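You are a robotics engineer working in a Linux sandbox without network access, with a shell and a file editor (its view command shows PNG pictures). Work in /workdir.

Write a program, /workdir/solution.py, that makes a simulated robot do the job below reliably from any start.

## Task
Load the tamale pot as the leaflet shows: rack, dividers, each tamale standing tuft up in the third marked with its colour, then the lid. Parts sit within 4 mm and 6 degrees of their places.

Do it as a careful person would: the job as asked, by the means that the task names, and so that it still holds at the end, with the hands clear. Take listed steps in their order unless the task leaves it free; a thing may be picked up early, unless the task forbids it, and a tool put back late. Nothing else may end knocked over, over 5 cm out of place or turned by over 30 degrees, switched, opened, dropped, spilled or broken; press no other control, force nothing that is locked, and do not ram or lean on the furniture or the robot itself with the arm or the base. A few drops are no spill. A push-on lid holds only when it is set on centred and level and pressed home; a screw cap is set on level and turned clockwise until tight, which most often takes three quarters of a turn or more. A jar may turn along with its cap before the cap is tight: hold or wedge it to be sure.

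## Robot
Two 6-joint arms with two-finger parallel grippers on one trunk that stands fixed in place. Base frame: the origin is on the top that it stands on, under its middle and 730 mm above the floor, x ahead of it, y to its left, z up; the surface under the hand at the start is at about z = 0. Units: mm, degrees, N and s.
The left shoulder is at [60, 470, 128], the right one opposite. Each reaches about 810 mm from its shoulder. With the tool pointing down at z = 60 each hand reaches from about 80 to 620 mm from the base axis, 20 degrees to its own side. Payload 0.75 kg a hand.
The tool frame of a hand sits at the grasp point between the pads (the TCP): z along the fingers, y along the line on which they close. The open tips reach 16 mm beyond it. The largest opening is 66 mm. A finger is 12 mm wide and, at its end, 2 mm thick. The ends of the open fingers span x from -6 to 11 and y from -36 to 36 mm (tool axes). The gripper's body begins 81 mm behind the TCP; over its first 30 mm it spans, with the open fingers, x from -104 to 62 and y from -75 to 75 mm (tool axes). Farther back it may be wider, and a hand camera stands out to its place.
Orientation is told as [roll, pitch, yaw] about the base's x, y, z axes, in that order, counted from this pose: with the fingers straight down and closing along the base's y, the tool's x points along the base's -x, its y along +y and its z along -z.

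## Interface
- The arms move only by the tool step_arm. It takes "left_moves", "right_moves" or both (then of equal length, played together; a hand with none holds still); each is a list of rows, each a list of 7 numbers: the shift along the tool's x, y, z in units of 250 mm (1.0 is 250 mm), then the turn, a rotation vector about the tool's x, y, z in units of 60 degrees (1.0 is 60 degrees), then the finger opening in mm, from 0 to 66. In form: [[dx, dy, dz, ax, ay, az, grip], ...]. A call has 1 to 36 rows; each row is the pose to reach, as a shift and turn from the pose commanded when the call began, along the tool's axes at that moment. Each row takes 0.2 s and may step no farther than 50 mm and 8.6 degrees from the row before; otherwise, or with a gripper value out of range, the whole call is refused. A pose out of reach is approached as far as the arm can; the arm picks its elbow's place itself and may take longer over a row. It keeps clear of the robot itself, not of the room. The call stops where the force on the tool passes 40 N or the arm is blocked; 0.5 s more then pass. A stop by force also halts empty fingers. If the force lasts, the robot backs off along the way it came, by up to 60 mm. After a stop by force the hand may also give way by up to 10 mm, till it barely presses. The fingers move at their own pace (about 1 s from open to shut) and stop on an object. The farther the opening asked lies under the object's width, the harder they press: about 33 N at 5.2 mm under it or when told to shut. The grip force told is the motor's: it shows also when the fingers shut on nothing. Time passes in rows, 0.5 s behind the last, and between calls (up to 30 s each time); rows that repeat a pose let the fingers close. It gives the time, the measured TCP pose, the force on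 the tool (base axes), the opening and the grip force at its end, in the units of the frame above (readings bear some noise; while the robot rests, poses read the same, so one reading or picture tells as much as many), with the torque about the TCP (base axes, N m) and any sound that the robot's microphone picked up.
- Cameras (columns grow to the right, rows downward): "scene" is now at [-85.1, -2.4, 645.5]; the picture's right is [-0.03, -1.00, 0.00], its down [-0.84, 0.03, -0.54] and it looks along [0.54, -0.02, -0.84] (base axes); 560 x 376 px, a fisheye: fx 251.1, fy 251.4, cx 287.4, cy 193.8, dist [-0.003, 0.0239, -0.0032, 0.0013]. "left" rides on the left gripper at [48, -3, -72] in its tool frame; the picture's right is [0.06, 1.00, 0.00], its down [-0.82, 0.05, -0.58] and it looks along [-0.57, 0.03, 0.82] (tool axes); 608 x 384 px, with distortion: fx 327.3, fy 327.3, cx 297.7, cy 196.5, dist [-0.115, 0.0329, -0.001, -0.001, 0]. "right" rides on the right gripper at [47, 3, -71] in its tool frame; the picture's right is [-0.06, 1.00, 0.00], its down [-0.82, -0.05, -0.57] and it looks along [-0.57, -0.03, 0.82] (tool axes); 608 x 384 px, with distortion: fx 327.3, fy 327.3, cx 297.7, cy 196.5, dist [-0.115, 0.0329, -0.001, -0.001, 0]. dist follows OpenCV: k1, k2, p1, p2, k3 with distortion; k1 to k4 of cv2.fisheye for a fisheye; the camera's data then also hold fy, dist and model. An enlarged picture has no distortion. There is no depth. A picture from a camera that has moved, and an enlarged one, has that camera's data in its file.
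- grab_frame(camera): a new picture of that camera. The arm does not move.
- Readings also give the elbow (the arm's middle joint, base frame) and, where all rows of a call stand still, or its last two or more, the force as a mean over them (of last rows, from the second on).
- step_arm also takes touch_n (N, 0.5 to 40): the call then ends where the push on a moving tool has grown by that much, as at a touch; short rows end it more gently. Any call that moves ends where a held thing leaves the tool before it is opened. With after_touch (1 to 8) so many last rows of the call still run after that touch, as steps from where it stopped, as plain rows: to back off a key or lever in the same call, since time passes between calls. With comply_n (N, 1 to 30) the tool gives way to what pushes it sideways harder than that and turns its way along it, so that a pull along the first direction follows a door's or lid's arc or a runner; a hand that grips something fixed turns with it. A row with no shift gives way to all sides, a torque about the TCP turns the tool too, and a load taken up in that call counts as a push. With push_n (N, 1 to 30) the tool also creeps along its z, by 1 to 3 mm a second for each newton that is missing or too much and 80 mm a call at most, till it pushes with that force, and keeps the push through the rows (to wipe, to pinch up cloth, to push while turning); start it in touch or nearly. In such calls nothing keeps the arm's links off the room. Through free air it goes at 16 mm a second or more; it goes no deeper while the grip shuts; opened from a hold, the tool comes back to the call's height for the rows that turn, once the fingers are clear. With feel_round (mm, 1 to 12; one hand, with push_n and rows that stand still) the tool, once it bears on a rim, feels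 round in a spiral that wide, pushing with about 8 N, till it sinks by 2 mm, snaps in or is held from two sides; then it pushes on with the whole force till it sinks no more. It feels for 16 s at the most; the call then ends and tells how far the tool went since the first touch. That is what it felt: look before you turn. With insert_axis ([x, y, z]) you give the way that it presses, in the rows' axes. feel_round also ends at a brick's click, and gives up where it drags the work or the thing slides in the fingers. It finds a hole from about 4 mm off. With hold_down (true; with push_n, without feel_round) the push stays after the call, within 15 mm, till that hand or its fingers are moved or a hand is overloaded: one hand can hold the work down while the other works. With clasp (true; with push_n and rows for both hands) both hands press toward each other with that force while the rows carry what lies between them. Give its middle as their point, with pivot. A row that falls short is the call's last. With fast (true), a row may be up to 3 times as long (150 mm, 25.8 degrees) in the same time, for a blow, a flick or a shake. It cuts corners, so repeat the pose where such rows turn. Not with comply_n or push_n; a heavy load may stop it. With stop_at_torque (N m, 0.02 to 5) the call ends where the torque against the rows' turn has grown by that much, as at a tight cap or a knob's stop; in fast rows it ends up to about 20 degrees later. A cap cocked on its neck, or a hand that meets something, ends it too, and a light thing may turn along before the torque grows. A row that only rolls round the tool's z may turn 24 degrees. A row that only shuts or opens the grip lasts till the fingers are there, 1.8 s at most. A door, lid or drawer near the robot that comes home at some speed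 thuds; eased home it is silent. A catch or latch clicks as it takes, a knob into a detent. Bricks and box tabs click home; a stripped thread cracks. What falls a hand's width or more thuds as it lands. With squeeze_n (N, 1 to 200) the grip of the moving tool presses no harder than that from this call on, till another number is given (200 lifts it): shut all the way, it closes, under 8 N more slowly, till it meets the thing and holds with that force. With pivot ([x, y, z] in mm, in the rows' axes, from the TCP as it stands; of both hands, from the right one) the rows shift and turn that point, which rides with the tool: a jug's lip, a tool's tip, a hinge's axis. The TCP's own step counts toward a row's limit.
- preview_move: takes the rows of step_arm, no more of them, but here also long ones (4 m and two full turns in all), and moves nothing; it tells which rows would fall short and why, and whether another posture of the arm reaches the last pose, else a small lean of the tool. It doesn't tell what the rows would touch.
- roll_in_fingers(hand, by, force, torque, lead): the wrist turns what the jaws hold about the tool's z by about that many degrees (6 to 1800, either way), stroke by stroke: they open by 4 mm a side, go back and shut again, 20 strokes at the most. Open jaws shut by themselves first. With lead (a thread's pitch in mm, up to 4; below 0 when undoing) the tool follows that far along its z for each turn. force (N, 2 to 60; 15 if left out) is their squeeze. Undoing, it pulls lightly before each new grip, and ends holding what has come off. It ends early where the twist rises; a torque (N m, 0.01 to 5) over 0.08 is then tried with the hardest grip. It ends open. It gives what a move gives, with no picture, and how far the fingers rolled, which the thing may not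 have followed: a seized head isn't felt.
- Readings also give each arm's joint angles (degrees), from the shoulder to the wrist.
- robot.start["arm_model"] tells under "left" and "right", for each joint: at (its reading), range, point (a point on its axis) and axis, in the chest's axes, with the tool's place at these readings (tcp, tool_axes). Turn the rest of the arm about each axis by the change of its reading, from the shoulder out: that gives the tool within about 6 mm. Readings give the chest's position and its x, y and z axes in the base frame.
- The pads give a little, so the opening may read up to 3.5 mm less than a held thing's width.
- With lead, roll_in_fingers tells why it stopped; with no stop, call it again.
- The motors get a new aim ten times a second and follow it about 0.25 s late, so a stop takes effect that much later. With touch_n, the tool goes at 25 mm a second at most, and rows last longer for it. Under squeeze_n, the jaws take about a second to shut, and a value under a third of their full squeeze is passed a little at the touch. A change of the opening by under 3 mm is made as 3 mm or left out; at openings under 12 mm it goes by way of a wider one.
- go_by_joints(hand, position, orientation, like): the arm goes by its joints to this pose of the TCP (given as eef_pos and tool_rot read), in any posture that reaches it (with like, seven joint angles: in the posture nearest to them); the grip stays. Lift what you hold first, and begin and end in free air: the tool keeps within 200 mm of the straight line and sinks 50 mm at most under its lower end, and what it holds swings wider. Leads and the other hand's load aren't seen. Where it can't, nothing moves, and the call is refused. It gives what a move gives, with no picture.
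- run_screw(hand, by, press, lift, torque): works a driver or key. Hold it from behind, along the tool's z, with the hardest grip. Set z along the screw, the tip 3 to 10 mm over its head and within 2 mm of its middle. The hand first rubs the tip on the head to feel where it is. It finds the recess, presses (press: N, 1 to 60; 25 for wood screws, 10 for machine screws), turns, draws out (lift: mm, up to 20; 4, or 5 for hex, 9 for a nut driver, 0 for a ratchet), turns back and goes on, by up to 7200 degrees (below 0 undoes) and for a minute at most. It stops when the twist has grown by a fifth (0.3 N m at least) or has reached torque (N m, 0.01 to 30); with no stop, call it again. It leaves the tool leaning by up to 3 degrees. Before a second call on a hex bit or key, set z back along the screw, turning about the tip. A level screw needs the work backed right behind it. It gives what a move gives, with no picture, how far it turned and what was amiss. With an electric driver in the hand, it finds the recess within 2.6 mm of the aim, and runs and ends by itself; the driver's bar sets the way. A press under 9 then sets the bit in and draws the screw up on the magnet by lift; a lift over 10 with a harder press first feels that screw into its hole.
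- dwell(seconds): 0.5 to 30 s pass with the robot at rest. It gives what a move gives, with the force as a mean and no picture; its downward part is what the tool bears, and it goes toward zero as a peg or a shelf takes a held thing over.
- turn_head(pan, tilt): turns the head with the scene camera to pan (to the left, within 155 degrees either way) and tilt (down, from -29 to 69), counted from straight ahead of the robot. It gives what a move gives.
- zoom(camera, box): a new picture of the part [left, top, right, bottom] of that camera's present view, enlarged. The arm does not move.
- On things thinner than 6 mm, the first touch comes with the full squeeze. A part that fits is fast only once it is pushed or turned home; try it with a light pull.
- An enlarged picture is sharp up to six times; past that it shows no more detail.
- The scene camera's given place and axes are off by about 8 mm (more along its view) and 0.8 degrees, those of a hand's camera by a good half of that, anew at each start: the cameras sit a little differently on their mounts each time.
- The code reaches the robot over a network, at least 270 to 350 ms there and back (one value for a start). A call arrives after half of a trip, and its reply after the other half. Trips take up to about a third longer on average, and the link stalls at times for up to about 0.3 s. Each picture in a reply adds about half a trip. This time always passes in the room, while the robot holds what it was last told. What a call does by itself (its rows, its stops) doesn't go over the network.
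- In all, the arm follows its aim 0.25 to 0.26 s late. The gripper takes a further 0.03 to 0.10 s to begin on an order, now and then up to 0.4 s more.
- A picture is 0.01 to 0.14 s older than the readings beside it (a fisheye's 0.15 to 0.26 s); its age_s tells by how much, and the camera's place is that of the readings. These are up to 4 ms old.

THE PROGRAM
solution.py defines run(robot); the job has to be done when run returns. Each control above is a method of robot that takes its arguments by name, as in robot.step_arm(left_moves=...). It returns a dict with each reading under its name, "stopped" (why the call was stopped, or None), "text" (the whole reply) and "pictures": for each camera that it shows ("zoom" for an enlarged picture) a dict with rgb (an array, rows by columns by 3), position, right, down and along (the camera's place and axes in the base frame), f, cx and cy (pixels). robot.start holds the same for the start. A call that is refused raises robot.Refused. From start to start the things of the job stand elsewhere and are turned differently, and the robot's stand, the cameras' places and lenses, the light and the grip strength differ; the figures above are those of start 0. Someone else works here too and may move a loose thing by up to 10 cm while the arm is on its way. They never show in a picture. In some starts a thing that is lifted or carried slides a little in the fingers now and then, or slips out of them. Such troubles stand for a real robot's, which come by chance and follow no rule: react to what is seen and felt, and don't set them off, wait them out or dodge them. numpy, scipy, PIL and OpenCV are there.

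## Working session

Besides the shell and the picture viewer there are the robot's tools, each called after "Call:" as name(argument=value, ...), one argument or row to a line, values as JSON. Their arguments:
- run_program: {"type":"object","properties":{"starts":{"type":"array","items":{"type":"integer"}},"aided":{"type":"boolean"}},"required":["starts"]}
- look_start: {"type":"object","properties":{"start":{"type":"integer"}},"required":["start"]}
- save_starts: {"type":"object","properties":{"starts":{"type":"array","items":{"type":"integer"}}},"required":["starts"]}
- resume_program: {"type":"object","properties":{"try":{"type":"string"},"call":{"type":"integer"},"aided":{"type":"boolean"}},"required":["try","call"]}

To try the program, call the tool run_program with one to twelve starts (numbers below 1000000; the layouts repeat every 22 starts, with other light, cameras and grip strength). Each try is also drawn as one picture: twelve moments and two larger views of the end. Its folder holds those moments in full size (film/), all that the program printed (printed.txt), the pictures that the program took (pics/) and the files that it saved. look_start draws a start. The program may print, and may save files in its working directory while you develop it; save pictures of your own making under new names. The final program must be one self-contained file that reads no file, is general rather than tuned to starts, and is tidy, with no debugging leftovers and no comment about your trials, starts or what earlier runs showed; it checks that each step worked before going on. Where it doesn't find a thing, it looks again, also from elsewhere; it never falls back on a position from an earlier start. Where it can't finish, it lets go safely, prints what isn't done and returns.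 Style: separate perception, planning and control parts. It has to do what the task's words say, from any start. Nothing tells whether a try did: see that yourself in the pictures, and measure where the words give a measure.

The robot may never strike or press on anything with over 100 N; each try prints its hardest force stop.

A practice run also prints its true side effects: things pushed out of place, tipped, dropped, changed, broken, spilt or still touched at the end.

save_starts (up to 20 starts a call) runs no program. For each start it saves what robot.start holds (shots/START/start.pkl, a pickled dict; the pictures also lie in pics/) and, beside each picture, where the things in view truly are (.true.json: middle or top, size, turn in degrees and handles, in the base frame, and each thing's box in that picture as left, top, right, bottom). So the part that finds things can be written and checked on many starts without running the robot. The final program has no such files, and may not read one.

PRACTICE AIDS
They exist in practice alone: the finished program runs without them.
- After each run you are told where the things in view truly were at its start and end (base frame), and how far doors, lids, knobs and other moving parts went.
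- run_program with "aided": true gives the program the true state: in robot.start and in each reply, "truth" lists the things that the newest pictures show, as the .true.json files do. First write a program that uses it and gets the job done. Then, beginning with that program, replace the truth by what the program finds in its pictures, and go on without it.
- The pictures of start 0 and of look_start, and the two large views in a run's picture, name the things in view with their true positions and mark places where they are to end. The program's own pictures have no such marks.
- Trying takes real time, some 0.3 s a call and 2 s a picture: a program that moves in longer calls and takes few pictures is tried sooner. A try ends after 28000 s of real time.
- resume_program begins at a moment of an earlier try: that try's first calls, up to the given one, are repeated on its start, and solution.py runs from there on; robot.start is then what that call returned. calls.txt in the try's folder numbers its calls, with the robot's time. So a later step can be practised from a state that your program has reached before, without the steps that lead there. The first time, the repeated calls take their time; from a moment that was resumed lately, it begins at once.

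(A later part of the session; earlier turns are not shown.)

Call:
run_program(
  starts=[9,16,15,13,0,4,7,19,11,21],
  aided=true,
)

```text
start 9: the program ran to its end; ended at 158 s after 93 calls; force stops 0; side effects: none; picture: runs/011_start9/film.png
truly, at the start (base frame, mm): steaming rack middle [227.0, 270.0, 63.0], turned -72.0 degrees; divider middle [447.0, -170.0, 58.0], turned 0.0 degrees; divider middle [447.0, -240.0, 58.0], turned 0.0 degrees; divider middle [447.0, -310.0, 58.0], turned 0.0 degrees; green tamale middle [54.0, -306.0, 50.0], turned -164.0 degrees; green tamale middle [230.0, -474.0, 19.0], turned 4.0 degrees; green tamale middle [90.0, 27.0, 50.0], turned -34.0 degrees; red tamale middle [31.0, -120.0, 50.0], turned -28.0 degrees; red tamale middle [342.0, -172.0, 59.0], turned 98.0 degrees; red tamale middle [321.0, -376.0, 59.0], turned -62.0 degrees; pink tamale middle [203.0, -274.0, 59.0], turned 103.0 degrees; pink tamale middle [184.0, -26.0, 59.0], turned -135.0 degrees; pink tamale middle [325.0, -288.0, 59.0], turned 71.0 degrees; tamale pot lid middle [475.0, 372.0, 31.0], turned 69.0 degrees; tamale pot middle [332.0, -2.0, 80.0], turned -90.0 degrees; steamer board middle [337.0, -2.0, 14.0], turned -90.0 degrees
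truly, at the end (base frame, mm): steaming rack middle [227.0, 270.0, 63.0], turned -72.0 degrees; divider middle [447.0, -170.0, 58.0], turned 0.0 degrees; divider middle [447.0, -240.0, 58.0], turned 0.0 degrees; divider middle [447.0, -310.0, 58.0], turned 0.0 degrees; green tamale middle [54.0, -306.0, 50.0], turned -164.0 degrees; green tamale middle [230.0, -474.0, 19.0], turned 4.0 degrees; green tamale middle [90.0, 27.0, 50.0], turned -34.0 degrees; red tamale middle [31.0, -120.0, 50.0], turned -28.0 degrees; red tamale middle [342.0, -172.0, 59.0], turned 98.0 degrees; red tamale middle [321.0, -376.0, 59.0], turned -62.0 degrees; pink tamale middle [203.0, -274.0, 59.0], turned 103.0 degrees; pink tamale middle [184.0, -26.0, 59.0], turned -135.0 degrees; pink tamale middle [325.0, -288.0, 59.0], turned 71.0 degrees; tamale pot lid middle [475.0, 372.0, 31.0], turned 69.0 degrees; milk fudge middle [230.0, 701.0, 9.0], turned 176.0 degrees; coconut bar middle [90.0, 691.0, 9.0], turned -175.0 degrees
 37.13  -6.8   81.56  -0.23 105.78  37.07] [37.1, -6.8, 0.0, 81.5, -0.2, 105.8, 37.0]
[ 37.08  -6.81  81.55  -0.14 105.74  37.04]
left [297.74  56.4  278.23] [ 0.03 -0.02 -1.53  0.    0.09 -0.06] [-1.04  0.4  -2.13]
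left [328.92  31.07 247.43] [-0.2  -0.29 -0.88 -0.01  0.08 -0.35] [-0.32 -0.67  0.17]
left [304.86  17.77 247.32] [ 0.16 -1.31 -0.43 -0.15  0.06  0.14] [ 0.34 -0.27 -6.02]
left [310.21 115.79 253.88] [-0.18 -1.31 -0.12  0.56 -0.08 -0.33] [ 1.69  0.31 -3.18]
left [239.87  74.96 253.62] [ 0.17 -1.19 -0.39 -0.54 -0.12  0.41] [-1.07  1.34 -3.82]
skip 60 0 0 300 [ 60.27  37.58  11.23  -0.   131.19   0.27]
left [315.81  28.13 225.  ] [-0.24 -0.28 -1.15  0.28  0.32 -0.41] [-0.21 -0.83 -1.  ]
left [321.61  71.96 274.72] [-0.02 -1.6  -0.06 -0.14  0.16  0.19] [ 0.99 -1.16 -3.42]
left [273.69  43.35 275.15] [ 0.26 -1.38 -0.61 -0.3  -0.12  0.44] [1.11 0.05 2.25]
left [250. 230. 185.] [-0.34  0.08 -0.08  0.08 -0.23 -0.27] [-1.2 -0.   2. ]
left [430. 310. 185.] [ 0.12  0.   -0.19 -0.19 -0.08 -0.08] [ 0.7 -0.6  1.6]
left [440. 110. 210.] [-0.09 -1.88  0.02 -0.06 -0.47 -0.02] [ 0.3 -1.3 -6.5]
left [140. 120. 185.] [-0.03 -0.11  0.07  0.18 -0.2  -0.27] [-0.3 -0.2  2. ]
right [296.63 -60.6  279.66] [-0.21 -0.27 -0.8   0.15 -0.27 -0.21] [-1.83  1.2  -0.16]
right [328.28 -36.07 248.78] [-0.12 -0.44 -0.56  0.09 -0.15  0.08] [ 0.22 -0.63 -0.48]
right [304.44 -21.22 248.98] [ 0.14 -0.49 -0.46 -0.05  0.    0.46] [1.76 0.82 0.32]
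right [ 309.21 -120.61  255.16] [-0.19 -1.27 -0.43  0.19  0.03  0.06] [ 0.39  0.31 -4.86]
right [238.32 -79.18 254.56] [ 0.13 -1.33 -0.71 -0.37  0.18  0.26] [-0.42  0.48 -3.46]
skip 60 0 0 300 [ 60.13  37.27  11.21   0.   131.52   0.13]
right [314.66 -32.58 225.  ] [-0.1  -0.16 -1.02  0.6   0.21 -0.4 ] [ 1.14 -2.12 -1.1 ]
right [321.3  -77.44 275.73] [-0.24 -1.52 -0.25  0.24  0.16 -0.31] [-0.3   1.84 -3.43]
right [273.58 -47.21 276.96] [ 0.01 -1.35 -0.8   0.08 -0.05 -0.21] [-0.28 -0.99  0.74]
right [420. -60. 210.] [-0.05 -2.18  0.26  0.12 -0.6  -0.2 ] [ 0.5  0.9 -5.7]
right [ 400. -240.  185.] [ 0.15 -0.44  0.21  0.01 -0.54  0.05] [ 0.7 -0.5 -0.7]
right [ 400. -400.  185.] [ 0.26  0.3  -0.19  0.04 -0.69  0.32] [-2.3 -1.9  2.3]
right [ 230. -280.  185.] [-0.02 -0.35 -0.02  0.05  0.1   0.02] [ 1.3  2.1 -1.4]
right [ 150. -100.  185.] [ 0.01 -0.25  0.    0.16 -0.13 -0.12] [ 0.7  0.4 -1.2]
right [ 200. -450.  185.] [-0.31 -0.83  0.25  0.13 -0.23  0.07] [0.1 0.  1.3]
right [  70. -260.  185.] [-0.03  0.21 -0.15  0.03 -0.1  -0.26] [-0.3 -0.8 -0.9]

start 16: the program ran to its end; ended at 158 s after 93 calls; force stops 0; side effects: none; picture: runs/011_start16/film.png
truly, at the start (base frame, mm): steaming rack middle [162.0, 276.0, 60.0], turned -127.0 degrees; divider middle [447.0, -170.0, 58.0], turned 0.0 degrees; divider middle [447.0, -240.0, 58.0], turned 0.0 degrees; divider middle [447.0, -310.0, 58.0], turned 0.0 degrees; green tamale middle [78.0, -118.0, 19.0], turned -83.0 degrees; green tamale middle [66.0, -258.0, 50.0], turned 102.0 degrees; green tamale middle [66.0, -82.0, 50.0], turned 159.0 degrees; red tamale middle [276.0, -324.0, 59.0], turned -27.0 degrees; red tamale middle [477.0, 112.0, 59.0], turned -55.0 degrees; red tamale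 middle [355.0, -412.0, 50.0], turned -128.0 degrees; pink tamale middle [191.0, -344.0, 59.0], turned 49.0 degrees; pink tamale middle [308.0, -182.0, 59.0], turned 13.0 degrees; pink tamale middle [342.0, -242.0, 59.0], turned -74.0 degrees; tamale pot lid middle [490.0, 351.0, 31.0], turned -161.0 degrees; milk fudge middle [230.0, 701.0, 9.0], turned 176.0 degrees; tamale pot middle [332.0, -2.0, 80.0], turned -90.0 degrees
truly, at the end (base frame, mm): steaming rack middle [162.0, 276.0, 60.0], turned -127.0 degrees; divider middle [447.0, -170.0, 58.0], turned 0.0 degrees; divider middle [447.0, -240.0, 58.0], turned 0.0 degrees; divider middle [447.0, -310.0, 58.0], turned 0.0 degrees; green tamale middle [78.0, -118.0, 19.0], turned -83.0 degrees; green tamale middle [66.0, -258.0, 50.0], turned 102.0 degrees; green tamale middle [66.0, -82.0, 50.0], turned 159.0 degrees; red tamale middle [276.0, -324.0, 59.0], turned -27.0 degrees; red tamale middle [477.0, 112.0, 59.0], turned -55.0 degrees; red tamale middle [355.0, -412.0, 50.0], turned -128.0 degrees; pink tamale middle [191.0, -344.0, 59.0], turned 49.0 degrees; pink tamale middle [308.0, -182.0, 59.0], turned 13.0 degrees; pink tamale middle [342.0, -242.0, 59.0], turned -74.0 degrees; tamale pot lid middle [490.0, 351.0, 31.0], turned -161.0 degrees; milk fudge middle [230.0, 701.0, 9.0], turned 176.0 degrees; coconut bar middle [90.0, 691.0, 9.0], turned -175.0 degrees
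.1  96.63 -0.02]
right [13.78  2.14 79.72 -0.03 98.88 13.78] [13.8, 2.2, 0.0, 79.7, 0.0, 98.9, 13.7]
[13.8   2.16 79.66 -0.03 98.9  13.79]
left [295.45  56.51 277.62] [ 0.27  0.37 -2.1   0.1   0.58  0.06] [ 0.55  2.09 -1.92]
left [328.19  33.12 246.72] [-0.02 -0.27 -0.86 -0.04  0.24 -0.26] [ 1.11  0.78 -3.42]
left [303.73  15.78 247.31] [ 0.28 -0.75 -0.29 -0.16 -0.13  0.12] [ 0.47 -0.88 -2.71]
left [307.9  115.94 253.31] [-0.26 -1.31 -0.2   0.4  -0.29 -0.54] [-0.   -0.44 -3.31]
left [237.91  74.67 252.28] [ 0.25 -1.02 -0.34 -0.74 -0.09  0.66] [-1.61 -0.97  0.62]
skip 60 0 0 300 [ 60.48  37.5   11.23  -0.   131.26   0.48]
left [313.74  28.14 225.  ] [-0.31 -0.25 -0.61  0.47 -0.43 -0.32] [-1.24  1.76  0.5 ]
left [322.38  73.95 273.7 ] [-0.13 -1.51 -0.44  0.01  0.12 -0.09] [ 0.92 -1.45 -4.2 ]
left [273.84  41.11 275.92] [ 0.12 -0.49 -0.68 -0.12 -0.06  0.46] [-0.04 -0.11 -1.62]
left [250. 230. 185.] [-0.16 -0.25 -0.01 -0.14 -0.01  0.05] [ 1.4 -0.8  2.8]
left [430. 310. 185.] [-0.19 -0.37  0.1   0.15 -0.41 -0.18] [0.7 0.2 1.6]
left [440. 110. 210.] [-0.21 -2.04  0.02 -0.14 -0.33  0.08] [ 0.6 -1.1 -6.5]
left [140. 120. 185.] [ 0.27 -0.03 -0.16 -0.24 -0.17  0.16] [0.4 1.1 0.6]
right [297.04 -59.46 279.77] [ 0.27  0.1  -1.48 -0.23  0.03  0.21] [-0.34 -1.34 -0.87]
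right [327.38 -35.2  248.65] [-0.11  0.07 -1.59 -0.01  0.53 -0.32] [ 0.52 -0.7  -1.15]
right [305.68 -21.04 248.95] [ 0.13 -0.74 -0.62  0.03  0.22  0.33] [ 1.12  2.34 -2.25]
right [ 309.51 -119.57  255.66] [-0.17 -1.22 -0.51  0.51 -0.11 -0.37] [ 1.79 -0.13 -4.96]
right [238.77 -78.15 254.98] [ 0.06 -1.25 -0.67 -0.34  0.09 -0.02] [-1.37  1.45 -3.68]
skip 60 0 0 300 [ 60.13  37.33  11.23   0.   131.44   0.13]
right [314.99 -31.37 225.  ] [-0.2  -0.21 -1.12  0.59  0.17 -0.5 ] [ 0.11 -1.33  0.4 ]
right [320.2  -77.11 275.36] [-0.16 -1.35 -0.34  0.23  0.01 -0.17] [ 0.1   0.91 -2.66]
right [274.66 -47.72 276.79] [ 0.23 -0.47 -0.61 -0.25 -0.06  0.19] [1.14 0.52 1.11]
right [420. -60. 210.] [ 0.19 -2.21  0.34 -0.12 -0.43  0.  ] [ 2.3  1.6 -5.6]
right [ 400. -240.  185.] [ 0.22 -0.53  0.4  -0.21 -0.46  0.09] [1.1 0.5 0.9]
right [ 400. -400.  185.] [-0.12 -0.17 -0.05 -0.1  -0.28 -0.36] [-1.7  0.  -0. ]
right [ 230. -280.  185.] [ 0.22 -0.13  0.01  0.13 -0.43  0.09] [ 0.8 -0.4  2.2]
right [ 150. -100.  185.] [ 0.21 -0.34 -0.17  0.03  0.15  0.25] [0.3 1.4 0.1]
right [ 200. -450.  185.] [-0.56 -0.83  0.29  0.13 -0.17 -0.44] [1.  0.4 1.9]
right [  70. -260.  185.] [-0.34  0.06 -0.32 -0.07  0.12 -0.33] [-2.6 -0.6 -1.9]

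start 15: the program ran to its end; ended at 156 s after 93 calls; force stops 0; side effects: none; picture: runs/011_start15/film.png
truly, at the start (base frame, mm): steaming rack middle [249.0, 213.0, 63.0], turned -90.0 degrees; divider middle [447.0, -170.0, 58.0], turned 0.0 degrees; divider middle [447.0, -240.0, 58.0], turned 0.0 degrees; divider middle [447.0, -310.0, 58.0], turned 0.0 degrees; green tamale middle [262.0, -268.0, 59.0], turned 159.0 degrees; green tamale middle [197.0, -77.0, 59.0], turned 136.0 degrees; green tamale middle [71.0, -136.0, 20.0], turned 90.0 degrees; red tamale middle [174.0, -240.0, 59.0], turned 13.0 degrees; red tamale middle [466.0, 90.0, 59.0], turned -77.0 degrees; red tamale middle [274.0, -476.0, 20.0], turned 0.0 degrees; pink tamale middle [174.0, -324.0, 59.0], turned 164.0 degrees; pink tamale middle [203.0, -478.0, 19.0], turned -5.0 degrees; pink tamale middle [376.0, -476.0, 19.0], turned -176.0 degrees; tamale pot lid middle [420.0, 290.0, 31.0], turned -90.0 degrees; milk fudge middle [230.0, 701.0, 9.0], turned 176.0 degrees; tamale pot middle [332.0, -2.0, 80.0], turned -90.0 degrees
truly, at the end (base frame, mm): steaming rack middle [249.0, 213.0, 63.0], turned -90.0 degrees; divider middle [447.0, -170.0, 58.0], turned 0.0 degrees; divider middle [447.0, -240.0, 58.0], turned 0.0 degrees; divider middle [447.0, -310.0, 58.0], turned 0.0 degrees; green tamale middle [262.0, -268.0, 59.0], turned 159.0 degrees; green tamale middle [197.0, -77.0, 59.0], turned 136.0 degrees; green tamale middle [71.0, -136.0, 20.0], turned 90.0 degrees; red tamale middle [174.0, -240.0, 59.0], turned 13.0 degrees; red tamale middle [466.0, 90.0, 59.0], turned -77.0 degrees; red tamale middle [274.0, -476.0, 20.0],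 turned 0.0 degrees; pink tamale middle [174.0, -324.0, 59.0], turned 164.0 degrees; pink tamale middle [203.0, -478.0, 19.0], turned -5.0 degrees; pink tamale middle [376.0, -476.0, 19.0], turned -176.0 degrees; tamale pot lid middle [420.0, 290.0, 31.0], turned -90.0 degrees; milk fudge middle [230.0, 701.0, 9.0], turned 176.0 degrees; coconut bar middle [90.0, 691.0, 9.0], turned -175.0 degrees
 -15.94  85.65   0.11 110.95  35.4 ] [35.5, -15.9, 0.0, 85.5, 0.1, 111.1, 35.4]
[ 35.45 -15.93  85.66   0.11 110.93  35.39]
left [296.04  56.77 277.93] [-0.15 -0.17 -1.21 -0.07 -0.02 -0.04] [-2.34 -0.97 -1.63]
left [328.57  32.75 247.1 ] [-0.21 -0.07 -1.39  0.05  0.33 -0.38] [-0.47  0.75 -0.9 ]
left [303.78  16.41 247.48] [ 0.23 -0.44 -0.79 -0.09  0.05  0.29] [ 2.22  0.29 -0.28]
left [308.55 116.22 253.5 ] [-0.02 -1.35 -0.22  0.35 -0.11 -0.34] [ 2.25  0.88 -3.7 ]
left [238.35  75.05 252.74] [ 0.19 -0.99 -0.97 -0.61  0.02  0.35] [-0.95  0.55  0.46]
skip 60 0 0 300 [ 60.42  37.52  11.22  -0.   131.26   0.42]
left [314.17  28.43 225.  ] [ 0.05 -0.04 -1.28  0.06  0.14  0.12] [0.23 1.57 0.3 ]
left [322.36  73.48 274.24] [-0.16 -1.7  -0.27  0.18  0.09 -0.22] [-0.16 -1.38 -5.14]
left [273.51  41.75 275.86] [ 0.11 -0.49 -0.78  0.04 -0.01  0.21] [ 1.49 -0.85 -0.16]
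left [250. 230. 185.] [-0.07  0.11 -0.03 -0.05 -0.49 -0.21] [-0.4  1.4  3. ]
left [430. 310. 185.] [ 0.14  0.02 -0.25 -0.11 -0.17  0.11] [-0.3  0.4  0.6]
left [440. 110. 210.] [-0.07 -2.19  0.54 -0.17 -0.88 -0.14] [ 1.2 -1.  -5.2]
left [140. 120. 185.] [ 0.08 -0.45  0.17  0.09 -0.3   0.31] [ 0.3 -1.9  0. ]
right [297.19 -59.58 279.84] [ 0.24 -0.19 -1.   -0.05 -0.4   0.15] [-0.69 -0.92 -0.84]
right [327.59 -35.12 248.75] [-0.21 -0.39 -0.82  0.07  0.04 -0.3 ] [ 0.61 -0.58 -1.15]
right [305.61 -21.28 248.96] [ 0.1  -0.64 -0.37  0.16 -0.09  0.12] [ 0.69  1.08 -0.26]
right [ 309.67 -119.67  255.69] [-0.24 -1.36 -0.04  0.38 -0.32 -0.17] [ 1.93  0.77 -3.29]
right [238.87 -78.28 255.08] [-0.01 -0.57 -0.93 -0.33  0.16 -0.09] [-2.77 -1.02 -1.48]
skip 60 0 0 300 [ 60.13  37.33  11.22   0.   131.45   0.13]
right [315.19 -31.59 225.  ] [-0.02  0.   -1.52  0.37  0.48 -0.23] [ 0.71 -3.51 -1.4 ]
right [320.24 -76.98 275.51] [-0.01 -1.45 -0.32 -0.13  0.1   0.21] [ 0.56  1.48 -4.01]
right [274.53 -47.87 276.77] [ 0.19 -0.88 -0.74 -0.06 -0.17  0.27] [ 0.27 -2.43  0.13]
right [420. -60. 210.] [-0.21 -2.05  0.12 -0.07 -0.38 -0.12] [ 0.7  2.1 -6.8]
right [ 400. -240.  185.] [-0.21 -0.18 -0.05 -0.12 -0.45  0.08] [-0.6  0.3  2.2]
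right [ 400. -400.  185.] [ 0.27 -0.03  0.03  0.1  -0.58  0.29] [-0.7 -1.4  2. ]
right [ 230. -280.  185.] [ 0.26  0.28 -0.14 -0.2  -0.4   0.09] [-0.8 -0.9  1.3]
right [ 150. -100.  185.] [-0.24 -0.31  0.26  0.13 -0.39 -0.26] [-0.5  1.7  0.2]
right [ 200. -450.  185.] [-0.55 -0.52  0.25  0.14 -0.6  -0.42] [-0.6  0.6  1.1]
right [  70. -260.  185.] [ 0.2   0.04  0.2   0.02 -0.34  0.14] [ 0.3 -0.1  0.7]

start 13: the program ran to its end; ended at 159 s after 93 calls; force stops 0; side effects: none; picture: runs/011_start13/film.png
truly, at the start (base frame, mm): steaming rack middle [249.0, 213.0, 63.0], turned -90.0 degrees; divider middle [447.0, -170.0, 58.0], turned 0.0 degrees; divider middle [447.0, -240.0, 58.0], turned 0.0 degrees; divider middle [447.0, -310.0, 58.0], turned 0.0 degrees; green tamale middle [229.0, -466.0, 19.0], turned 179.0 degrees; green tamale middle [297.0, -235.0, 59.0], turned 140.0 degrees; green tamale middle [79.0, -161.0, 50.0], turned -41.0 degrees; red tamale middle [178.0, -98.0, 59.0], turned 101.0 degrees; red tamale middle [476.0, -114.0, 59.0], turned 60.0 degrees; red tamale middle [593.0, -350.0, 19.0], turned 92.0 degrees; pink tamale middle [87.0, 49.0, 50.0], turned -63.0 degrees; pink tamale middle [293.0, -319.0, 59.0], turned 144.0 degrees; pink tamale middle [432.0, -366.0, 59.0], turned -59.0 degrees; tamale pot lid middle [420.0, 290.0, 31.0], turned -90.0 degrees; milk fudge middle [230.0, 701.0, 9.0], turned 176.0 degrees; tamale pot middle [332.0, -2.0, 80.0], turned -90.0 degrees
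truly, at the end (base frame, mm): steaming rack middle [249.0, 213.0, 63.0], turned -90.0 degrees; divider middle [447.0, -170.0, 58.0], turned 0.0 degrees; divider middle [447.0, -240.0, 58.0], turned 0.0 degrees; divider middle [447.0, -310.0, 58.0], turned 0.0 degrees; green tamale middle [229.0, -466.0, 19.0], turned 179.0 degrees; green tamale middle [297.0, -235.0, 59.0], turned 140.0 degrees; green tamale middle [79.0, -161.0, 50.0], turned -41.0 degrees; red tamale middle [178.0, -98.0, 59.0], turned 101.0 degrees; red tamale middle [476.0, -114.0, 59.0], turned 60.0 degrees; red tamale middle [593.0, -350.0, 19.0], turned 92.0 degrees; pink tamale middle [87.0, 49.0, 50.0], turned -63.0 degrees; pink tamale middle [293.0, -319.0, 59.0], turned 144.0 degrees; pink tamale middle [432.0, -366.0, 59.0], turned -59.0 degrees; tamale pot lid middle [420.0, 290.0, 31.0], turned -90.0 degrees; milk fudge middle [230.0, 701.0, 9.0], turned 176.0 degrees; coconut bar middle [90.0, 691.0, 9.0], turned -175.0 degrees
35.98 -10.21  75.45  -0.12 115.45  35.93] [36.0, -10.2, 0.0, 75.5, -0.1, 115.5, 35.8]
[ 36.02 -10.21  75.43  -0.28 115.45  35.9 ]
left [297.4   54.61 278.54] [ 0.11 -0.23 -0.98 -0.07 -0.21  0.21] [-0.2  -0.21 -0.74]
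left [327.14  30.6  247.26] [-0.09 -0.31 -0.68 -0.08 -0.23 -0.21] [-0.54  0.9   0.24]
left [306.34  16.71 247.61] [ 0.14 -0.31 -0.85  0.06  0.03  0.25] [ 0.96 -0.41 -0.41]
left [309.72 114.28 254.84] [-0.15 -1.29 -0.25  0.34  0.05 -0.33] [ 1.28 -0.18 -3.64]
left [239.6   73.19 254.12] [ 0.05 -1.11 -0.81 -0.51  0.1   0.34] [-1.8  -0.99 -0.82]
skip 60 0 0 300 [ 60.37  37.66  11.22  -0.   131.11   0.37]
left [315.38  26.43 225.  ] [-0.03 -0.26 -1.1   0.22  0.16  0.1 ] [ 0.72  0.97 -1.4 ]
left [319.97  72.42 274.  ] [-0.14 -1.47 -0.28  0.04  0.15 -0.14] [-0.37 -1.32 -3.5 ]
left [275.51  43.42 275.54] [ 0.01 -0.42 -0.7   0.15 -0.05  0.18] [ 0.79 -0.12  0.36]
left [250. 230. 185.] [-0.04 -0.08  0.06 -0.03 -0.23 -0.24] [-0.1 -0.4  3.1]
left [430. 310. 185.] [-0.1  -0.29  0.17  0.01 -0.57  0.03] [ 0.4 -0.3  1. ]
left [440. 110. 210.] [ 0.08 -2.2   0.54  0.03 -0.98 -0.1 ] [ 1.3 -0.7 -7.4]
left [140. 120. 185.] [ 0.19 -0.2  -0.03 -0.11 -0.29 -0.1 ] [ 0.6 -1.4  0.4]
right [295.2  -59.99 279.55] [ 0.12 -0.19 -1.23 -0.1  -0.01  0.04] [-0.4  -0.01 -1.85]
right [327.21 -37.11 248.41] [-0.2  -0.2  -1.    0.1   0.01 -0.31] [-0.11 -0.89  0.09]
right [304.3  -19.7  249.18] [ 0.23 -0.51 -0.55 -0.06 -0.17  0.2 ] [1.2  0.1  0.12]
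right [ 307.71 -120.18  255.31] [-0.27 -1.36  0.2   0.67 -0.44 -0.59] [ 1.39 -0.02 -2.31]
right [237.06 -78.37 254.1 ] [ 0.28 -1.04 -0.33 -0.74 -0.03  0.54] [-1.36 -0.23 -2.3 ]
skip 60 0 0 300 [ 60.3   37.24  11.23   0.   131.52   0.3 ]
right [313.25 -32.03 225.  ] [-0.13 -0.33 -0.86  0.23  0.03 -0.25] [ 0.35 -0.37 -0.2 ]
right [321.08 -78.79 274.99] [-0.19 -1.68  0.07  0.11 -0.35 -0.15] [-0.08  1.09 -3.59]
right [274.33 -46.02 277.65] [ 0.13 -0.38 -0.86 -0.08 -0.16  0.22] [ 0.27 -0.08 -0.25]
right [420. -60. 210.] [-0.12 -1.74 -0.5  -0.02  0.13 -0.1 ] [ 0.   0.1 -5.8]
right [ 400. -240.  185.] [ 0.14 -0.21  0.09  0.04 -0.33 -0.3 ] [-0.1  0.7  1.5]
right [ 400. -400.  185.] [-0.24 -0.2   0.12 -0.02 -0.34 -0.02] [0.  0.2 1.2]
right [ 230. -280.  185.] [ 0.12 -0.09  0.1  -0.05 -0.34  0.1 ] [-0.5  0.   1. ]
right [ 150. -100.  185.] [-0.24 -0.22  0.18  0.21 -0.34  0.06] [0.  0.2 0.9]
right [ 200. -450.  185.] [ 0.21  0.02  0.1   0.   -0.41  0.37] [-0.7 -0.8  1.6]
right [  70. -260.  185.] [-0.    0.11  0.1   0.21 -0.47 -0.09] [-0.1 -0.6  0.6]

start 0: the program ran to its end; ended at 158 s after 93 calls; force stops 0; side effects: none; picture: runs/011_start0/film.png
truly, at the start (base frame, mm): steaming rack middle [200.0, 234.0, 61.0], turned -173.0 degrees; divider middle [447.0, -170.0, 58.0], turned 0.0 degrees; divider middle [447.0, -240.0, 58.0], turned 0.0 degrees; divider middle [447.0, -310.0, 58.0], turned 0.0 degrees; green tamale middle [313.0, -466.0, 19.0], turned -179.0 degrees; green tamale middle [76.0, -336.0, 20.0], turned 90.0 degrees; green tamale middle [309.0, -312.0, 59.0], turned -20.0 degrees; red tamale middle [122.0, -119.0, 50.0], turned -177.0 degrees; red tamale middle [477.0, -85.0, 59.0], turned 92.0 degrees; red tamale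 middle [474.0, -378.0, 59.0], turned 99.0 degrees; pink tamale middle [61.0, -251.0, 50.0], turned 36.0 degrees; pink tamale middle [263.0, -248.0, 59.0], turned -169.0 degrees; pink tamale middle [342.0, -242.0, 59.0], turned -74.0 degrees; tamale pot lid middle [485.0, 336.0, 31.0], turned 13.0 degrees; milk fudge middle [230.0, 701.0, 9.0], turned 176.0 degrees
truly, at the end (base frame, mm): steaming rack middle [200.0, 234.0, 61.0], turned -173.0 degrees; divider middle [447.0, -170.0, 58.0], turned 0.0 degrees; divider middle [447.0, -240.0, 58.0], turned 0.0 degrees; divider middle [447.0, -310.0, 58.0], turned 0.0 degrees; green tamale middle [313.0, -466.0, 19.0], turned -179.0 degrees; green tamale middle [76.0, -336.0, 20.0], turned 90.0 degrees; green tamale middle [309.0, -312.0, 59.0], turned -20.0 degrees; red tamale middle [122.0, -119.0, 50.0], turned -177.0 degrees; red tamale middle [477.0, -85.0, 59.0], turned 92.0 degrees; red tamale middle [474.0, -378.0, 59.0], turned 99.0 degrees; pink tamale middle [61.0, -251.0, 50.0], turned 36.0 degrees; pink tamale middle [263.0, -248.0, 59.0], turned -169.0 degrees; pink tamale middle [342.0, -242.0, 59.0], turned -74.0 degrees; tamale pot lid middle [485.0, 336.0, 31.0], turned 13.0 degrees; milk fudge middle [230.0, 701.0, 9.0], turned 176.0 degrees; coconut bar middle [90.0, 691.0, 9.0], turned -175.0 degrees
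  -9.54  87.11  -0.13 103.23  -1.72] [-1.9, -9.5, 0.0, 87.0, -0.1, 103.3, -1.8]
[ -1.79  -9.53  87.12  -0.13 103.21  -1.72]
left [297.67  56.18 278.19] [ 0.03 -0.3  -0.88 -0.07  0.01 -0.16] [-0.27 -1.38 -0.59]
left [328.71  30.98 247.36] [-0.16 -0.67 -0.35  0.03 -0.32  0.01] [ 1.29  0.82 -1.06]
left [305.06  17.65 247.3 ] [ 0.21 -1.15 -0.92 -0.05  0.14  0.26] [ 0.64  1.05 -6.9 ]
left [310.11 115.59 253.92] [-0.26 -1.32 -0.16  0.3  -0.09 -0.28] [ 1.39 -0.69 -1.02]
left [239.82  74.73 253.59] [ 0.21 -0.4  -0.6  -0.78 -0.03  0.43] [-2.12  2.07  2.71]
skip 60 0 0 300 [ 60.29  37.58  11.23  -0.   131.18   0.29]
left [315.85  27.89 225.  ] [ 0.19 -0.2  -1.19 -0.03  0.29  0.27] [ 2.15  2.81 -1.1 ]
left [321.45  72.02 274.56] [-0.16 -1.82  0.14  0.06 -0.07 -0.02] [ 1.05 -3.62 -5.06]
left [273.92  43.29 275.15] [ 0.08 -1.19 -0.42  0.12 -0.11  0.01] [ 0.98  0.11 -5.55]
left [250. 230. 185.] [-0.11 -0.16 -0.06  0.07  0.02 -0.22] [-0.2  0.1  0.7]
left [430. 310. 185.] [-0.12 -0.18  0.03  0.2  -0.65 -0.05] [-1.1  0.7 -0.1]
left [440. 110. 210.] [ 0.33 -1.6  -0.36 -0.2  -0.28  0.32] [ 0.6  0.7 -6.5]
left [140. 120. 185.] [-0.22 -0.14 -0.12  0.05 -0.2  -0.1 ] [-1.  -0.3 -0.8]
right [296.42 -62.07 280.4 ] [-0.06 -0.51 -0.33 -0.1  -0.58 -0.1 ] [-1.32  1.17  0.3 ]
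right [329.21 -36.9  249.84] [-0.15 -0.53 -0.52  0.01 -0.16 -0.21] [ 0.49 -1.5  -1.34]
right [303.18 -21.8  249.85] [ 0.12 -1.24 -0.45  0.    0.12  0.18] [ 1.52  0.7  -4.85]
right [ 309.2  -122.28  255.31] [-0.35 -1.6   0.35  0.6  -0.37 -0.62] [ 2.    1.28 -1.81]
right [237.75 -80.71 254.93] [-0.09 -1.43 -0.17 -0.23  0.01 -0.3 ] [-1.65  1.21 -2.63]
skip 60 0 0 300 [ 60.08  37.12  11.22   0.   131.65   0.08]
right [314.32 -34.05 225.  ] [-0.15  0.12 -1.58  0.31  0.21 -0.38] [-0.92 -3.85 -1.7 ]
right [322.27 -77.82 277.03] [-0.24 -1.47 -0.23  0.09 -0.01 -0.32] [-1.07  0.12 -2.13]
right [272.11 -47.3  277.75] [ 0.11 -0.49 -0.61  0.03  0.01  0.13] [ 1.49 -0.3  -2.95]
right [420. -60. 210.] [-0.09 -2.09  0.11 -0.21 -0.39  0.26] [ 1.1  0.1 -5.2]
right [ 400. -240.  185.] [ 0.09 -0.06 -0.22  0.02 -0.18  0.17] [-0.6 -0.7  1.6]
right [ 400. -400.  185.] [-0.23  0.01 -0.06  0.41 -0.38 -0.56] [-1.2  0.6  1. ]
right [ 230. -280.  185.] [ 0.11 -0.02  0.14  0.15 -0.16 -0.07] [0.8 0.1 0.9]
right [ 150. -100.  185.] [-0.   -0.16  0.24  0.16 -0.4  -0.09] [-0.3  0.   1. ]
right [ 200. -450.  185.] [-0.03 -0.54  0.12  0.14 -0.41  0.28] [-0.6 -1.   0.1]
right [  70. -260.  185.] [ 0.32 -0.06  0.1  -0.04 -0.27  0.24] [-0.1 -0.2  0.2]

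start 4: the program ran to its end; ended at 160 s after 93 calls; force stops 0; side effects: none; picture: runs/011_start4/film.png
truly, at the start (base frame, mm): steaming rack middle [198.0, 292.0, 61.0], turned -78.0 degrees; divider middle [447.0, -170.0, 58.0], turned 0.0 degrees; divider middle [447.0, -240.0, 58.0], turned 0.0 degrees; divider middle [447.0, -310.0, 58.0], turned 0.0 degrees; green tamale middle [205.0, -118.0, 59.0], turned -3.0 degrees; green tamale middle [202.0, -378.0, 59.0], turned 140.0 degrees; green tamale middle [266.0, -218.0, 59.0], turned 35.0 degrees; red tamale middle [127.0, 35.0, 50.0], turned -12.0 degrees; red tamale middle [342.0, -172.0, 59.0], turned 98.0 degrees; red tamale middle [347.0, -366.0, 59.0], turned -30.0 degrees; pink tamale middle [163.0, -286.0, 59.0], turned -88.0 degrees; pink tamale middle [84.0, -191.0, 19.0], turned -92.0 degrees; pink tamale middle [315.0, -288.0, 59.0], turned -34.0 degrees; tamale pot lid middle [420.0, 290.0, 31.0], turned -90.0 degrees; milk fudge middle [230.0, 701.0, 9.0], turned 176.0 degrees; tamale pot middle [332.0, -2.0, 80.0], turned -90.0 degrees
truly, at the end (base frame, mm): steaming rack middle [198.0, 292.0, 61.0], turned -78.0 degrees; divider middle [447.0, -170.0, 58.0], turned 0.0 degrees; divider middle [447.0, -240.0, 58.0], turned 0.0 degrees; divider middle [447.0, -310.0, 58.0], turned 0.0 degrees; green tamale middle [205.0, -118.0, 59.0], turned -3.0 degrees; green tamale middle [202.0, -378.0, 59.0], turned 140.0 degrees; green tamale middle [266.0, -218.0, 59.0], turned 35.0 degrees; red tamale middle [127.0, 35.0, 50.0], turned -12.0 degrees; red tamale middle [342.0, -172.0, 59.0], turned 98.0 degrees; red tamale middle [347.0, -366.0, 59.0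], turned -30.0 degrees; pink tamale middle [163.0, -286.0, 59.0], turned -88.0 degrees; pink tamale middle [84.0, -191.0, 19.0], turned -92.0 degrees; pink tamale middle [315.0, -288.0, 59.0], turned -34.0 degrees; tamale pot lid middle [420.0, 290.0, 31.0], turned -90.0 degrees; milk fudge middle [230.0, 701.0, 9.0], turned 176.0 degrees; coconut bar middle [90.0, 691.0, 9.0], turned -175.0 degrees
99 -10.18  75.9   -0.1  114.84  35.85] [36.0, -10.2, 0.0, 75.9, -0.1, 114.9, 35.8]
[ 36.03 -10.17  75.88  -0.16 114.76  35.86]
left [297.93  54.93 278.64] [-0.19 -0.17 -1.34  0.11 -0.01 -0.34] [-2.03 -0.93 -2.24]
left [327.69  30.25 247.48] [-0.07 -0.42 -0.87  0.09  0.06  0.07] [ 1.01  0.35 -0.88]
left [306.27  17.39 247.57] [ 0.23 -1.29 -0.4  -0.16 -0.11  0.55] [ 2.23 -0.89 -0.17]
left [310.27 114.55 254.81] [-0.5  -1.48  0.12  0.85 -0.04 -0.66] [ 0.83 -1.75 -2.41]
left [240.02  73.58 254.32] [ 0.36 -1.31 -0.26 -0.72  0.13  0.28] [-0.12  0.92 -3.12]
skip 60 0 0 300 [ 60.34  37.65  11.24  -0.   131.11   0.34]
left [316.    26.85 225.  ] [-0.1  -0.37 -0.63  0.37 -0.37 -0.24] [ 0.7   1.95 -0.8 ]
left [320.11  71.94 274.37] [-0.01 -1.48 -0.13  0.15  0.02 -0.02] [ 1.19 -0.44 -1.57]
left [275.13  43.88 275.34] [ 0.23 -0.48 -0.68 -0.2   0.1   0.21] [ 0.87 -0.38 -0.94]
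left [250. 230. 185.] [-0.11  0.02  0.03 -0.17 -0.26 -0.26] [-0.1  0.8  2.4]
left [430. 310. 185.] [ 0.23 -0.14  0.1  -0.32 -0.46  0.38] [ 0.3 -0.   1.4]
left [440. 110. 210.] [-0.28 -1.84  0.11  0.06 -0.47 -0.43] [-0.9 -2.4 -5.5]
left [140. 120. 185.] [ 0.41  0.14 -0.45  0.05 -0.07  0.22] [1.3 0.6 0.4]
right [295.81 -60.72 279.9 ] [ 0.   -0.32 -0.79 -0.11 -0.25  0.05] [-0.91  1.02 -0.5 ]
right [327.99 -36.89 248.97] [-0.14 -0.3  -0.85  0.01  0.21  0.07] [-1.59  0.69 -0.47]
right [303.97 -20.6  249.41] [ 0.15 -0.53 -0.37 -0.13 -0.35  0.14] [ 0.13 -0.7   0.29]
right [ 308.43 -120.91  255.37] [-0.04 -1.35 -0.11  0.25 -0.34 -0.13] [ 0.97  0.01 -3.87]
right [237.46 -79.22 254.51] [ 0.27 -0.61 -0.87 -0.64  0.2   0.52] [-0.76 -0.38  1.59]
skip 60 0 0 300 [ 60.21  37.19  11.23   0.   131.58   0.21]
right [313.78 -32.78 225.  ] [-0.15 -0.1  -1.18  0.4   0.1  -0.43] [-1.08 -1.52 -0.9 ]
right [321.44 -78.29 275.8 ] [-0.32 -1.44 -0.34  0.23  0.08 -0.16] [-1.04  1.89 -6.3 ]
right [273.53 -46.65 277.63] [ 0.02 -0.33 -0.75  0.11 -0.2   0.26] [ 0.07 -0.15  0.07]
right [420. -60. 210.] [ 0.17 -1.96  0.04 -0.18 -0.31 -0.06] [ 1.1  0.4 -6.3]
right [ 400. -240.  185.] [-0.04  0.14 -0.38 -0.22 -0.42  0.34] [-1.7 -1.2  2.1]
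right [ 400. -400.  185.] [ 0.13 -0.26  0.08  0.06 -0.39  0.04] [ 0.5 -0.1  1. ]
right [ 230. -280.  185.] [ 0.01  0.09  0.07  0.02 -0.61 -0.26] [-1.8 -0.4  1.4]
right [ 150. -100.  185.] [-0.04 -0.14 -0.02  0.02 -0.31  0.18] [-0.2  0.2 -0.8]
right [ 200. -450.  185.] [ 0.19 -0.39  0.23 -0.   -0.39  0.15] [1.2 0.1 2.3]
right [  70. -260.  185.] [ 0.1  -0.14  0.12  0.02 -0.33 -0.18] [-0.3  0.2  0.6]

start 7: the program ran to its end; ended at 157 s after 93 calls; force stops 0; side effects: none; picture: runs/011_start7/film.png
truly, at the start (base frame, mm): steaming rack middle [249.0, 213.0, 63.0], turned -90.0 degrees; divider middle [447.0, -170.0, 58.0], turned 0.0 degrees; divider middle [447.0, -240.0, 58.0], turned 0.0 degrees; divider middle [447.0, -310.0, 58.0], turned 0.0 degrees; green tamale middle [118.0, -203.0, 50.0], turned 110.0 degrees; green tamale middle [189.0, -120.0, 59.0], turned 58.0 degrees; green tamale middle [118.0, -307.0, 50.0], turned -89.0 degrees; red tamale middle [265.0, -468.0, 20.0], turned -180.0 degrees; red tamale middle [350.0, -196.0, 59.0], turned -160.0 degrees; red tamale middle [443.0, -375.0, 59.0], turned -148.0 degrees; pink tamale middle [66.0, -77.0, 50.0], turned 46.0 degrees; pink tamale middle [82.0, 70.0, 19.0], turned -88.0 degrees; pink tamale middle [318.0, -292.0, 59.0], turned -10.0 degrees; tamale pot lid middle [492.0, 359.0, 31.0], turned 71.0 degrees; milk fudge middle [230.0, 701.0, 9.0], turned 176.0 degrees; coconut bar middle [90.0, 691.0, 9.0], turned -175.0 degrees
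truly, at the end (base frame, mm): steaming rack middle [249.0, 213.0, 63.0], turned -90.0 degrees; divider middle [447.0, -170.0, 58.0], turned 0.0 degrees; divider middle [447.0, -240.0, 58.0], turned 0.0 degrees; divider middle [447.0, -310.0, 58.0], turned 0.0 degrees; green tamale middle [118.0, -203.0, 50.0], turned 110.0 degrees; green tamale middle [189.0, -120.0, 59.0], turned 58.0 degrees; green tamale middle [118.0, -307.0, 50.0], turned -89.0 degrees; red tamale middle [265.0, -468.0, 20.0], turned -180.0 degrees; red tamale middle [350.0, -196.0, 59.0], turned -160.0 degrees; red tamale middle [443.0, -375.0, 59.0], turned -148.0 degrees; pink tamale middle [66.0, -77.0, 50.0], turned 46.0 degrees; pink tamale middle [82.0, 70.0, 19.0], turned -88.0 degrees; pink tamale middle [318.0, -292.0, 59.0], turned -10.0 degrees; tamale pot lid middle [492.0, 359.0, 31.0], turned 71.0 degrees; milk fudge middle [230.0, 701.0, 9.0], turned 176.0 degrees; coconut bar middle [90.0, 691.0, 9.0], turned -175.0 degrees
7.66  84.64   0.11 113.68  35.26] [35.3, -17.6, 0.0, 84.6, 0.1, 113.7, 35.2]
[ 35.29 -17.67  84.63   0.2  113.65  35.27]
left [297.24  56.71 277.94] [ 0.11 -0.18 -0.94 -0.11 -0.    0.02] [-0.34 -0.31 -0.14]
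left [329.09  31.68 247.18] [-0.19 -0.34 -0.95  0.07  0.3  -0.41] [-0.49 -0.58 -1.58]
left [304.28  17.44 247.16] [ 0.08 -1.08 -0.78  0.11  0.27  0.16] [ 0.52 -0.64 -1.56]
left [309.74 116.02 253.53] [-0.29 -1.36 -0.06  0.5  -0.3  -0.32] [ 0.36 -0.42 -4.03]
left [239.47  75.14 253.16] [ 0.27 -1.05 -0.6  -0.83 -0.04  0.63] [-0.87 -1.24  1.44]
skip 60 0 0 300 [ 60.29  37.55  11.23  -0.   131.22   0.29]
left [315.35  28.49 225.  ] [-0.02 -0.1  -1.16  0.15  0.39 -0.12] [ 0.55  1.71 -0.9 ]
left [322.1   72.34 274.51] [-0.17 -1.6  -0.2   0.07 -0.04 -0.2 ] [-0.8  -0.44 -5.61]
left [273.45  42.75 275.2 ] [ 0.17 -1.29 -0.46 -0.16  0.09  0.14] [ 1.45 -1.45  3.8 ]
left [250. 230. 185.] [-0.12  0.06 -0.09 -0.26 -0.24 -0.22] [-0.6  1.2  1. ]
left [430. 310. 185.] [ 0.22 -0.29  0.12 -0.07 -0.56  0.31] [-0.2  0.1 -0.3]
left [440. 110. 210.] [ 0.06 -2.04  0.03  0.01 -0.37 -0.23] [ 0.4 -1.1 -6.6]
left [140. 120. 185.] [-0.33 -0.15  0.   -0.02 -0.2  -0.18] [-1.5  0.  -0.9]
right [298.12 -59.36 281.42] [ 0.01 -0.16 -0.99  0.02 -0.16 -0.17] [-0.92  0.56 -0.22]
right [327.43 -34.15 250.29] [-0.09 -0.34 -0.95 -0.03  0.06 -0.  ] [ 0.27 -0.75 -1.69]
right [306.42 -22.3  250.24] [ 0.26 -1.16 -0.32 -0.02  0.04  0.28] [ 2.18 -0.   -3.74]
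right [ 310.66 -119.93  257.24] [-0.06 -1.43  0.13  0.34 -0.41 -0.09] [ 1.94  0.03 -2.44]
right [239.22 -78.39 256.9 ] [ 0.28 -1.3  -0.28 -0.77 -0.13  0.31] [-1.22  0.19 -3.5 ]
skip 60 0 0 300 [ 60.06  37.29  11.24   0.   131.47   0.06]
right [315.95 -31.66 225.  ] [-0.14 -0.05 -1.21  0.26  0.32 -0.25] [-0.45 -0.64  0.3 ]
right [319.15 -76.58 276.95] [-0.17 -1.45 -0.37  0.13  0.19 -0.11] [-0.65  0.28 -3.25]
right [274.61 -49.54 277.56] [ 0.19 -1.18 -0.89 -0.15  0.03 -0.08] [ 0.19 -0.96  2.74]
right [420. -60. 210.] [-0.04 -2.15  0.27 -0.28 -0.62 -0.03] [ 1.6  0.3 -4.8]
right [ 400. -240.  185.] [-0.09 -0.04 -0.17 -0.24 -0.07  0.21] [-0.1 -0.9  0.7]
right [ 400. -400.  185.] [ 0.23 -0.13  0.15 -0.18 -0.46  0.09] [ 0.1 -0.5  1.4]
right [ 230. -280.  185.] [-0.16 -0.2   0.12  0.06 -0.38 -0.17] [-0.   0.1  0.3]
right [ 150. -100.  185.] [ 0.13 -0.07 -0.17 -0.04 -0.01  0.04] [ 0.2  0.  -1.2]
right [ 200. -450.  185.] [-0.23 -0.46 -0.18 -0.04 -0.12 -0.03] [-1.   0.1 -0.3]
right [  70. -260.  185.] [ 0.16  0.06  0.05 -0.04 -0.25 -0.07] [-0.1  0.4  1.2]

start 19: the program ran to its end; ended at 157 s after 93 calls; force stops 0; side effects: none; picture: runs/011_start19/film.png
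truly, at the start (base frame, mm): steaming rack middle [249.0, 213.0, 63.0], turned -90.0 degrees; divider middle [447.0, -170.0, 58.0], turned 0.0 degrees; divider middle [447.0, -240.0, 58.0], turned 0.0 degrees; divider middle [447.0, -310.0, 58.0], turned 0.0 degrees; green tamale middle [173.0, 72.0, 59.0], turned -4.0 degrees; green tamale middle [6.0, -263.0, 50.0], turned -138.0 degrees; green tamale middle [254.0, -327.0, 59.0], turned -150.0 degrees; red tamale middle [90.0, -54.0, 50.0], turned 115.0 degrees; red tamale middle [483.0, -113.0, 59.0], turned 88.0 degrees; red tamale middle [342.0, -312.0, 59.0], turned 145.0 degrees; pink tamale middle [94.0, -297.0, 50.0], turned -152.0 degrees; pink tamale middle [82.0, 105.0, 50.0], turned 44.0 degrees; pink tamale middle [287.0, -470.0, 20.0], turned 1.0 degrees; tamale pot lid middle [420.0, 290.0, 31.0], turned -90.0 degrees; milk fudge middle [230.0, 701.0, 9.0], turned 176.0 degrees; tamale pot middle [332.0, -2.0, 80.0], turned -90.0 degrees
truly, at the end (base frame, mm): steaming rack middle [249.0, 213.0, 63.0], turned -90.0 degrees; divider middle [447.0, -170.0, 58.0], turned 0.0 degrees; divider middle [447.0, -240.0, 58.0], turned 0.0 degrees; divider middle [447.0, -310.0, 58.0], turned 0.0 degrees; green tamale middle [173.0, 72.0, 59.0], turned -4.0 degrees; green tamale middle [6.0, -263.0, 50.0], turned -138.0 degrees; green tamale middle [254.0, -327.0, 59.0], turned -150.0 degrees; red tamale middle [90.0, -54.0, 50.0], turned 115.0 degrees; red tamale middle [483.0, -113.0, 59.0], turned 88.0 degrees; red tamale middle [342.0, -312.0, 59.0], turned 145.0 degrees; pink tamale middle [94.0, -297.0, 50.0], turned -152.0 degrees; pink tamale middle [82.0, 105.0, 50.0], turned 44.0 degrees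; pink tamale middle [287.0, -470.0, 20.0], turned 1.0 degrees; tamale pot lid middle [420.0, 290.0, 31.0], turned -90.0 degrees; milk fudge middle [230.0, 701.0, 9.0], turned 176.0 degrees; coconut bar middle [90.0, 691.0, 9.0], turned -175.0 degrees
.09 -10.1   76.63   0.03 114.2   35.9 ] [36.1, -10.1, 0.0, 76.7, 0.1, 114.2, 35.9]
[ 36.03 -10.13  76.64   0.12 114.16  35.88]
left [296.83  54.91 278.2 ] [ 0.01 -0.01 -1.29  0.06 -0.06 -0.14] [-1.23  0.69 -0.8 ]
left [327.19  31.2  246.99] [-0.14 -0.16 -1.12 -0.01  0.1  -0.13] [-0.89  0.2  -0.79]
left [305.85  16.29 247.46] [ 0.22 -0.7  -0.38 -0.19 -0.07  0.21] [ 1.35 -1.39 -0.86]
left [309.16 114.51 254.41] [-0.21 -1.41 -0.14  0.31 -0.17 -0.4 ] [ 0.84 -0.71 -4.61]
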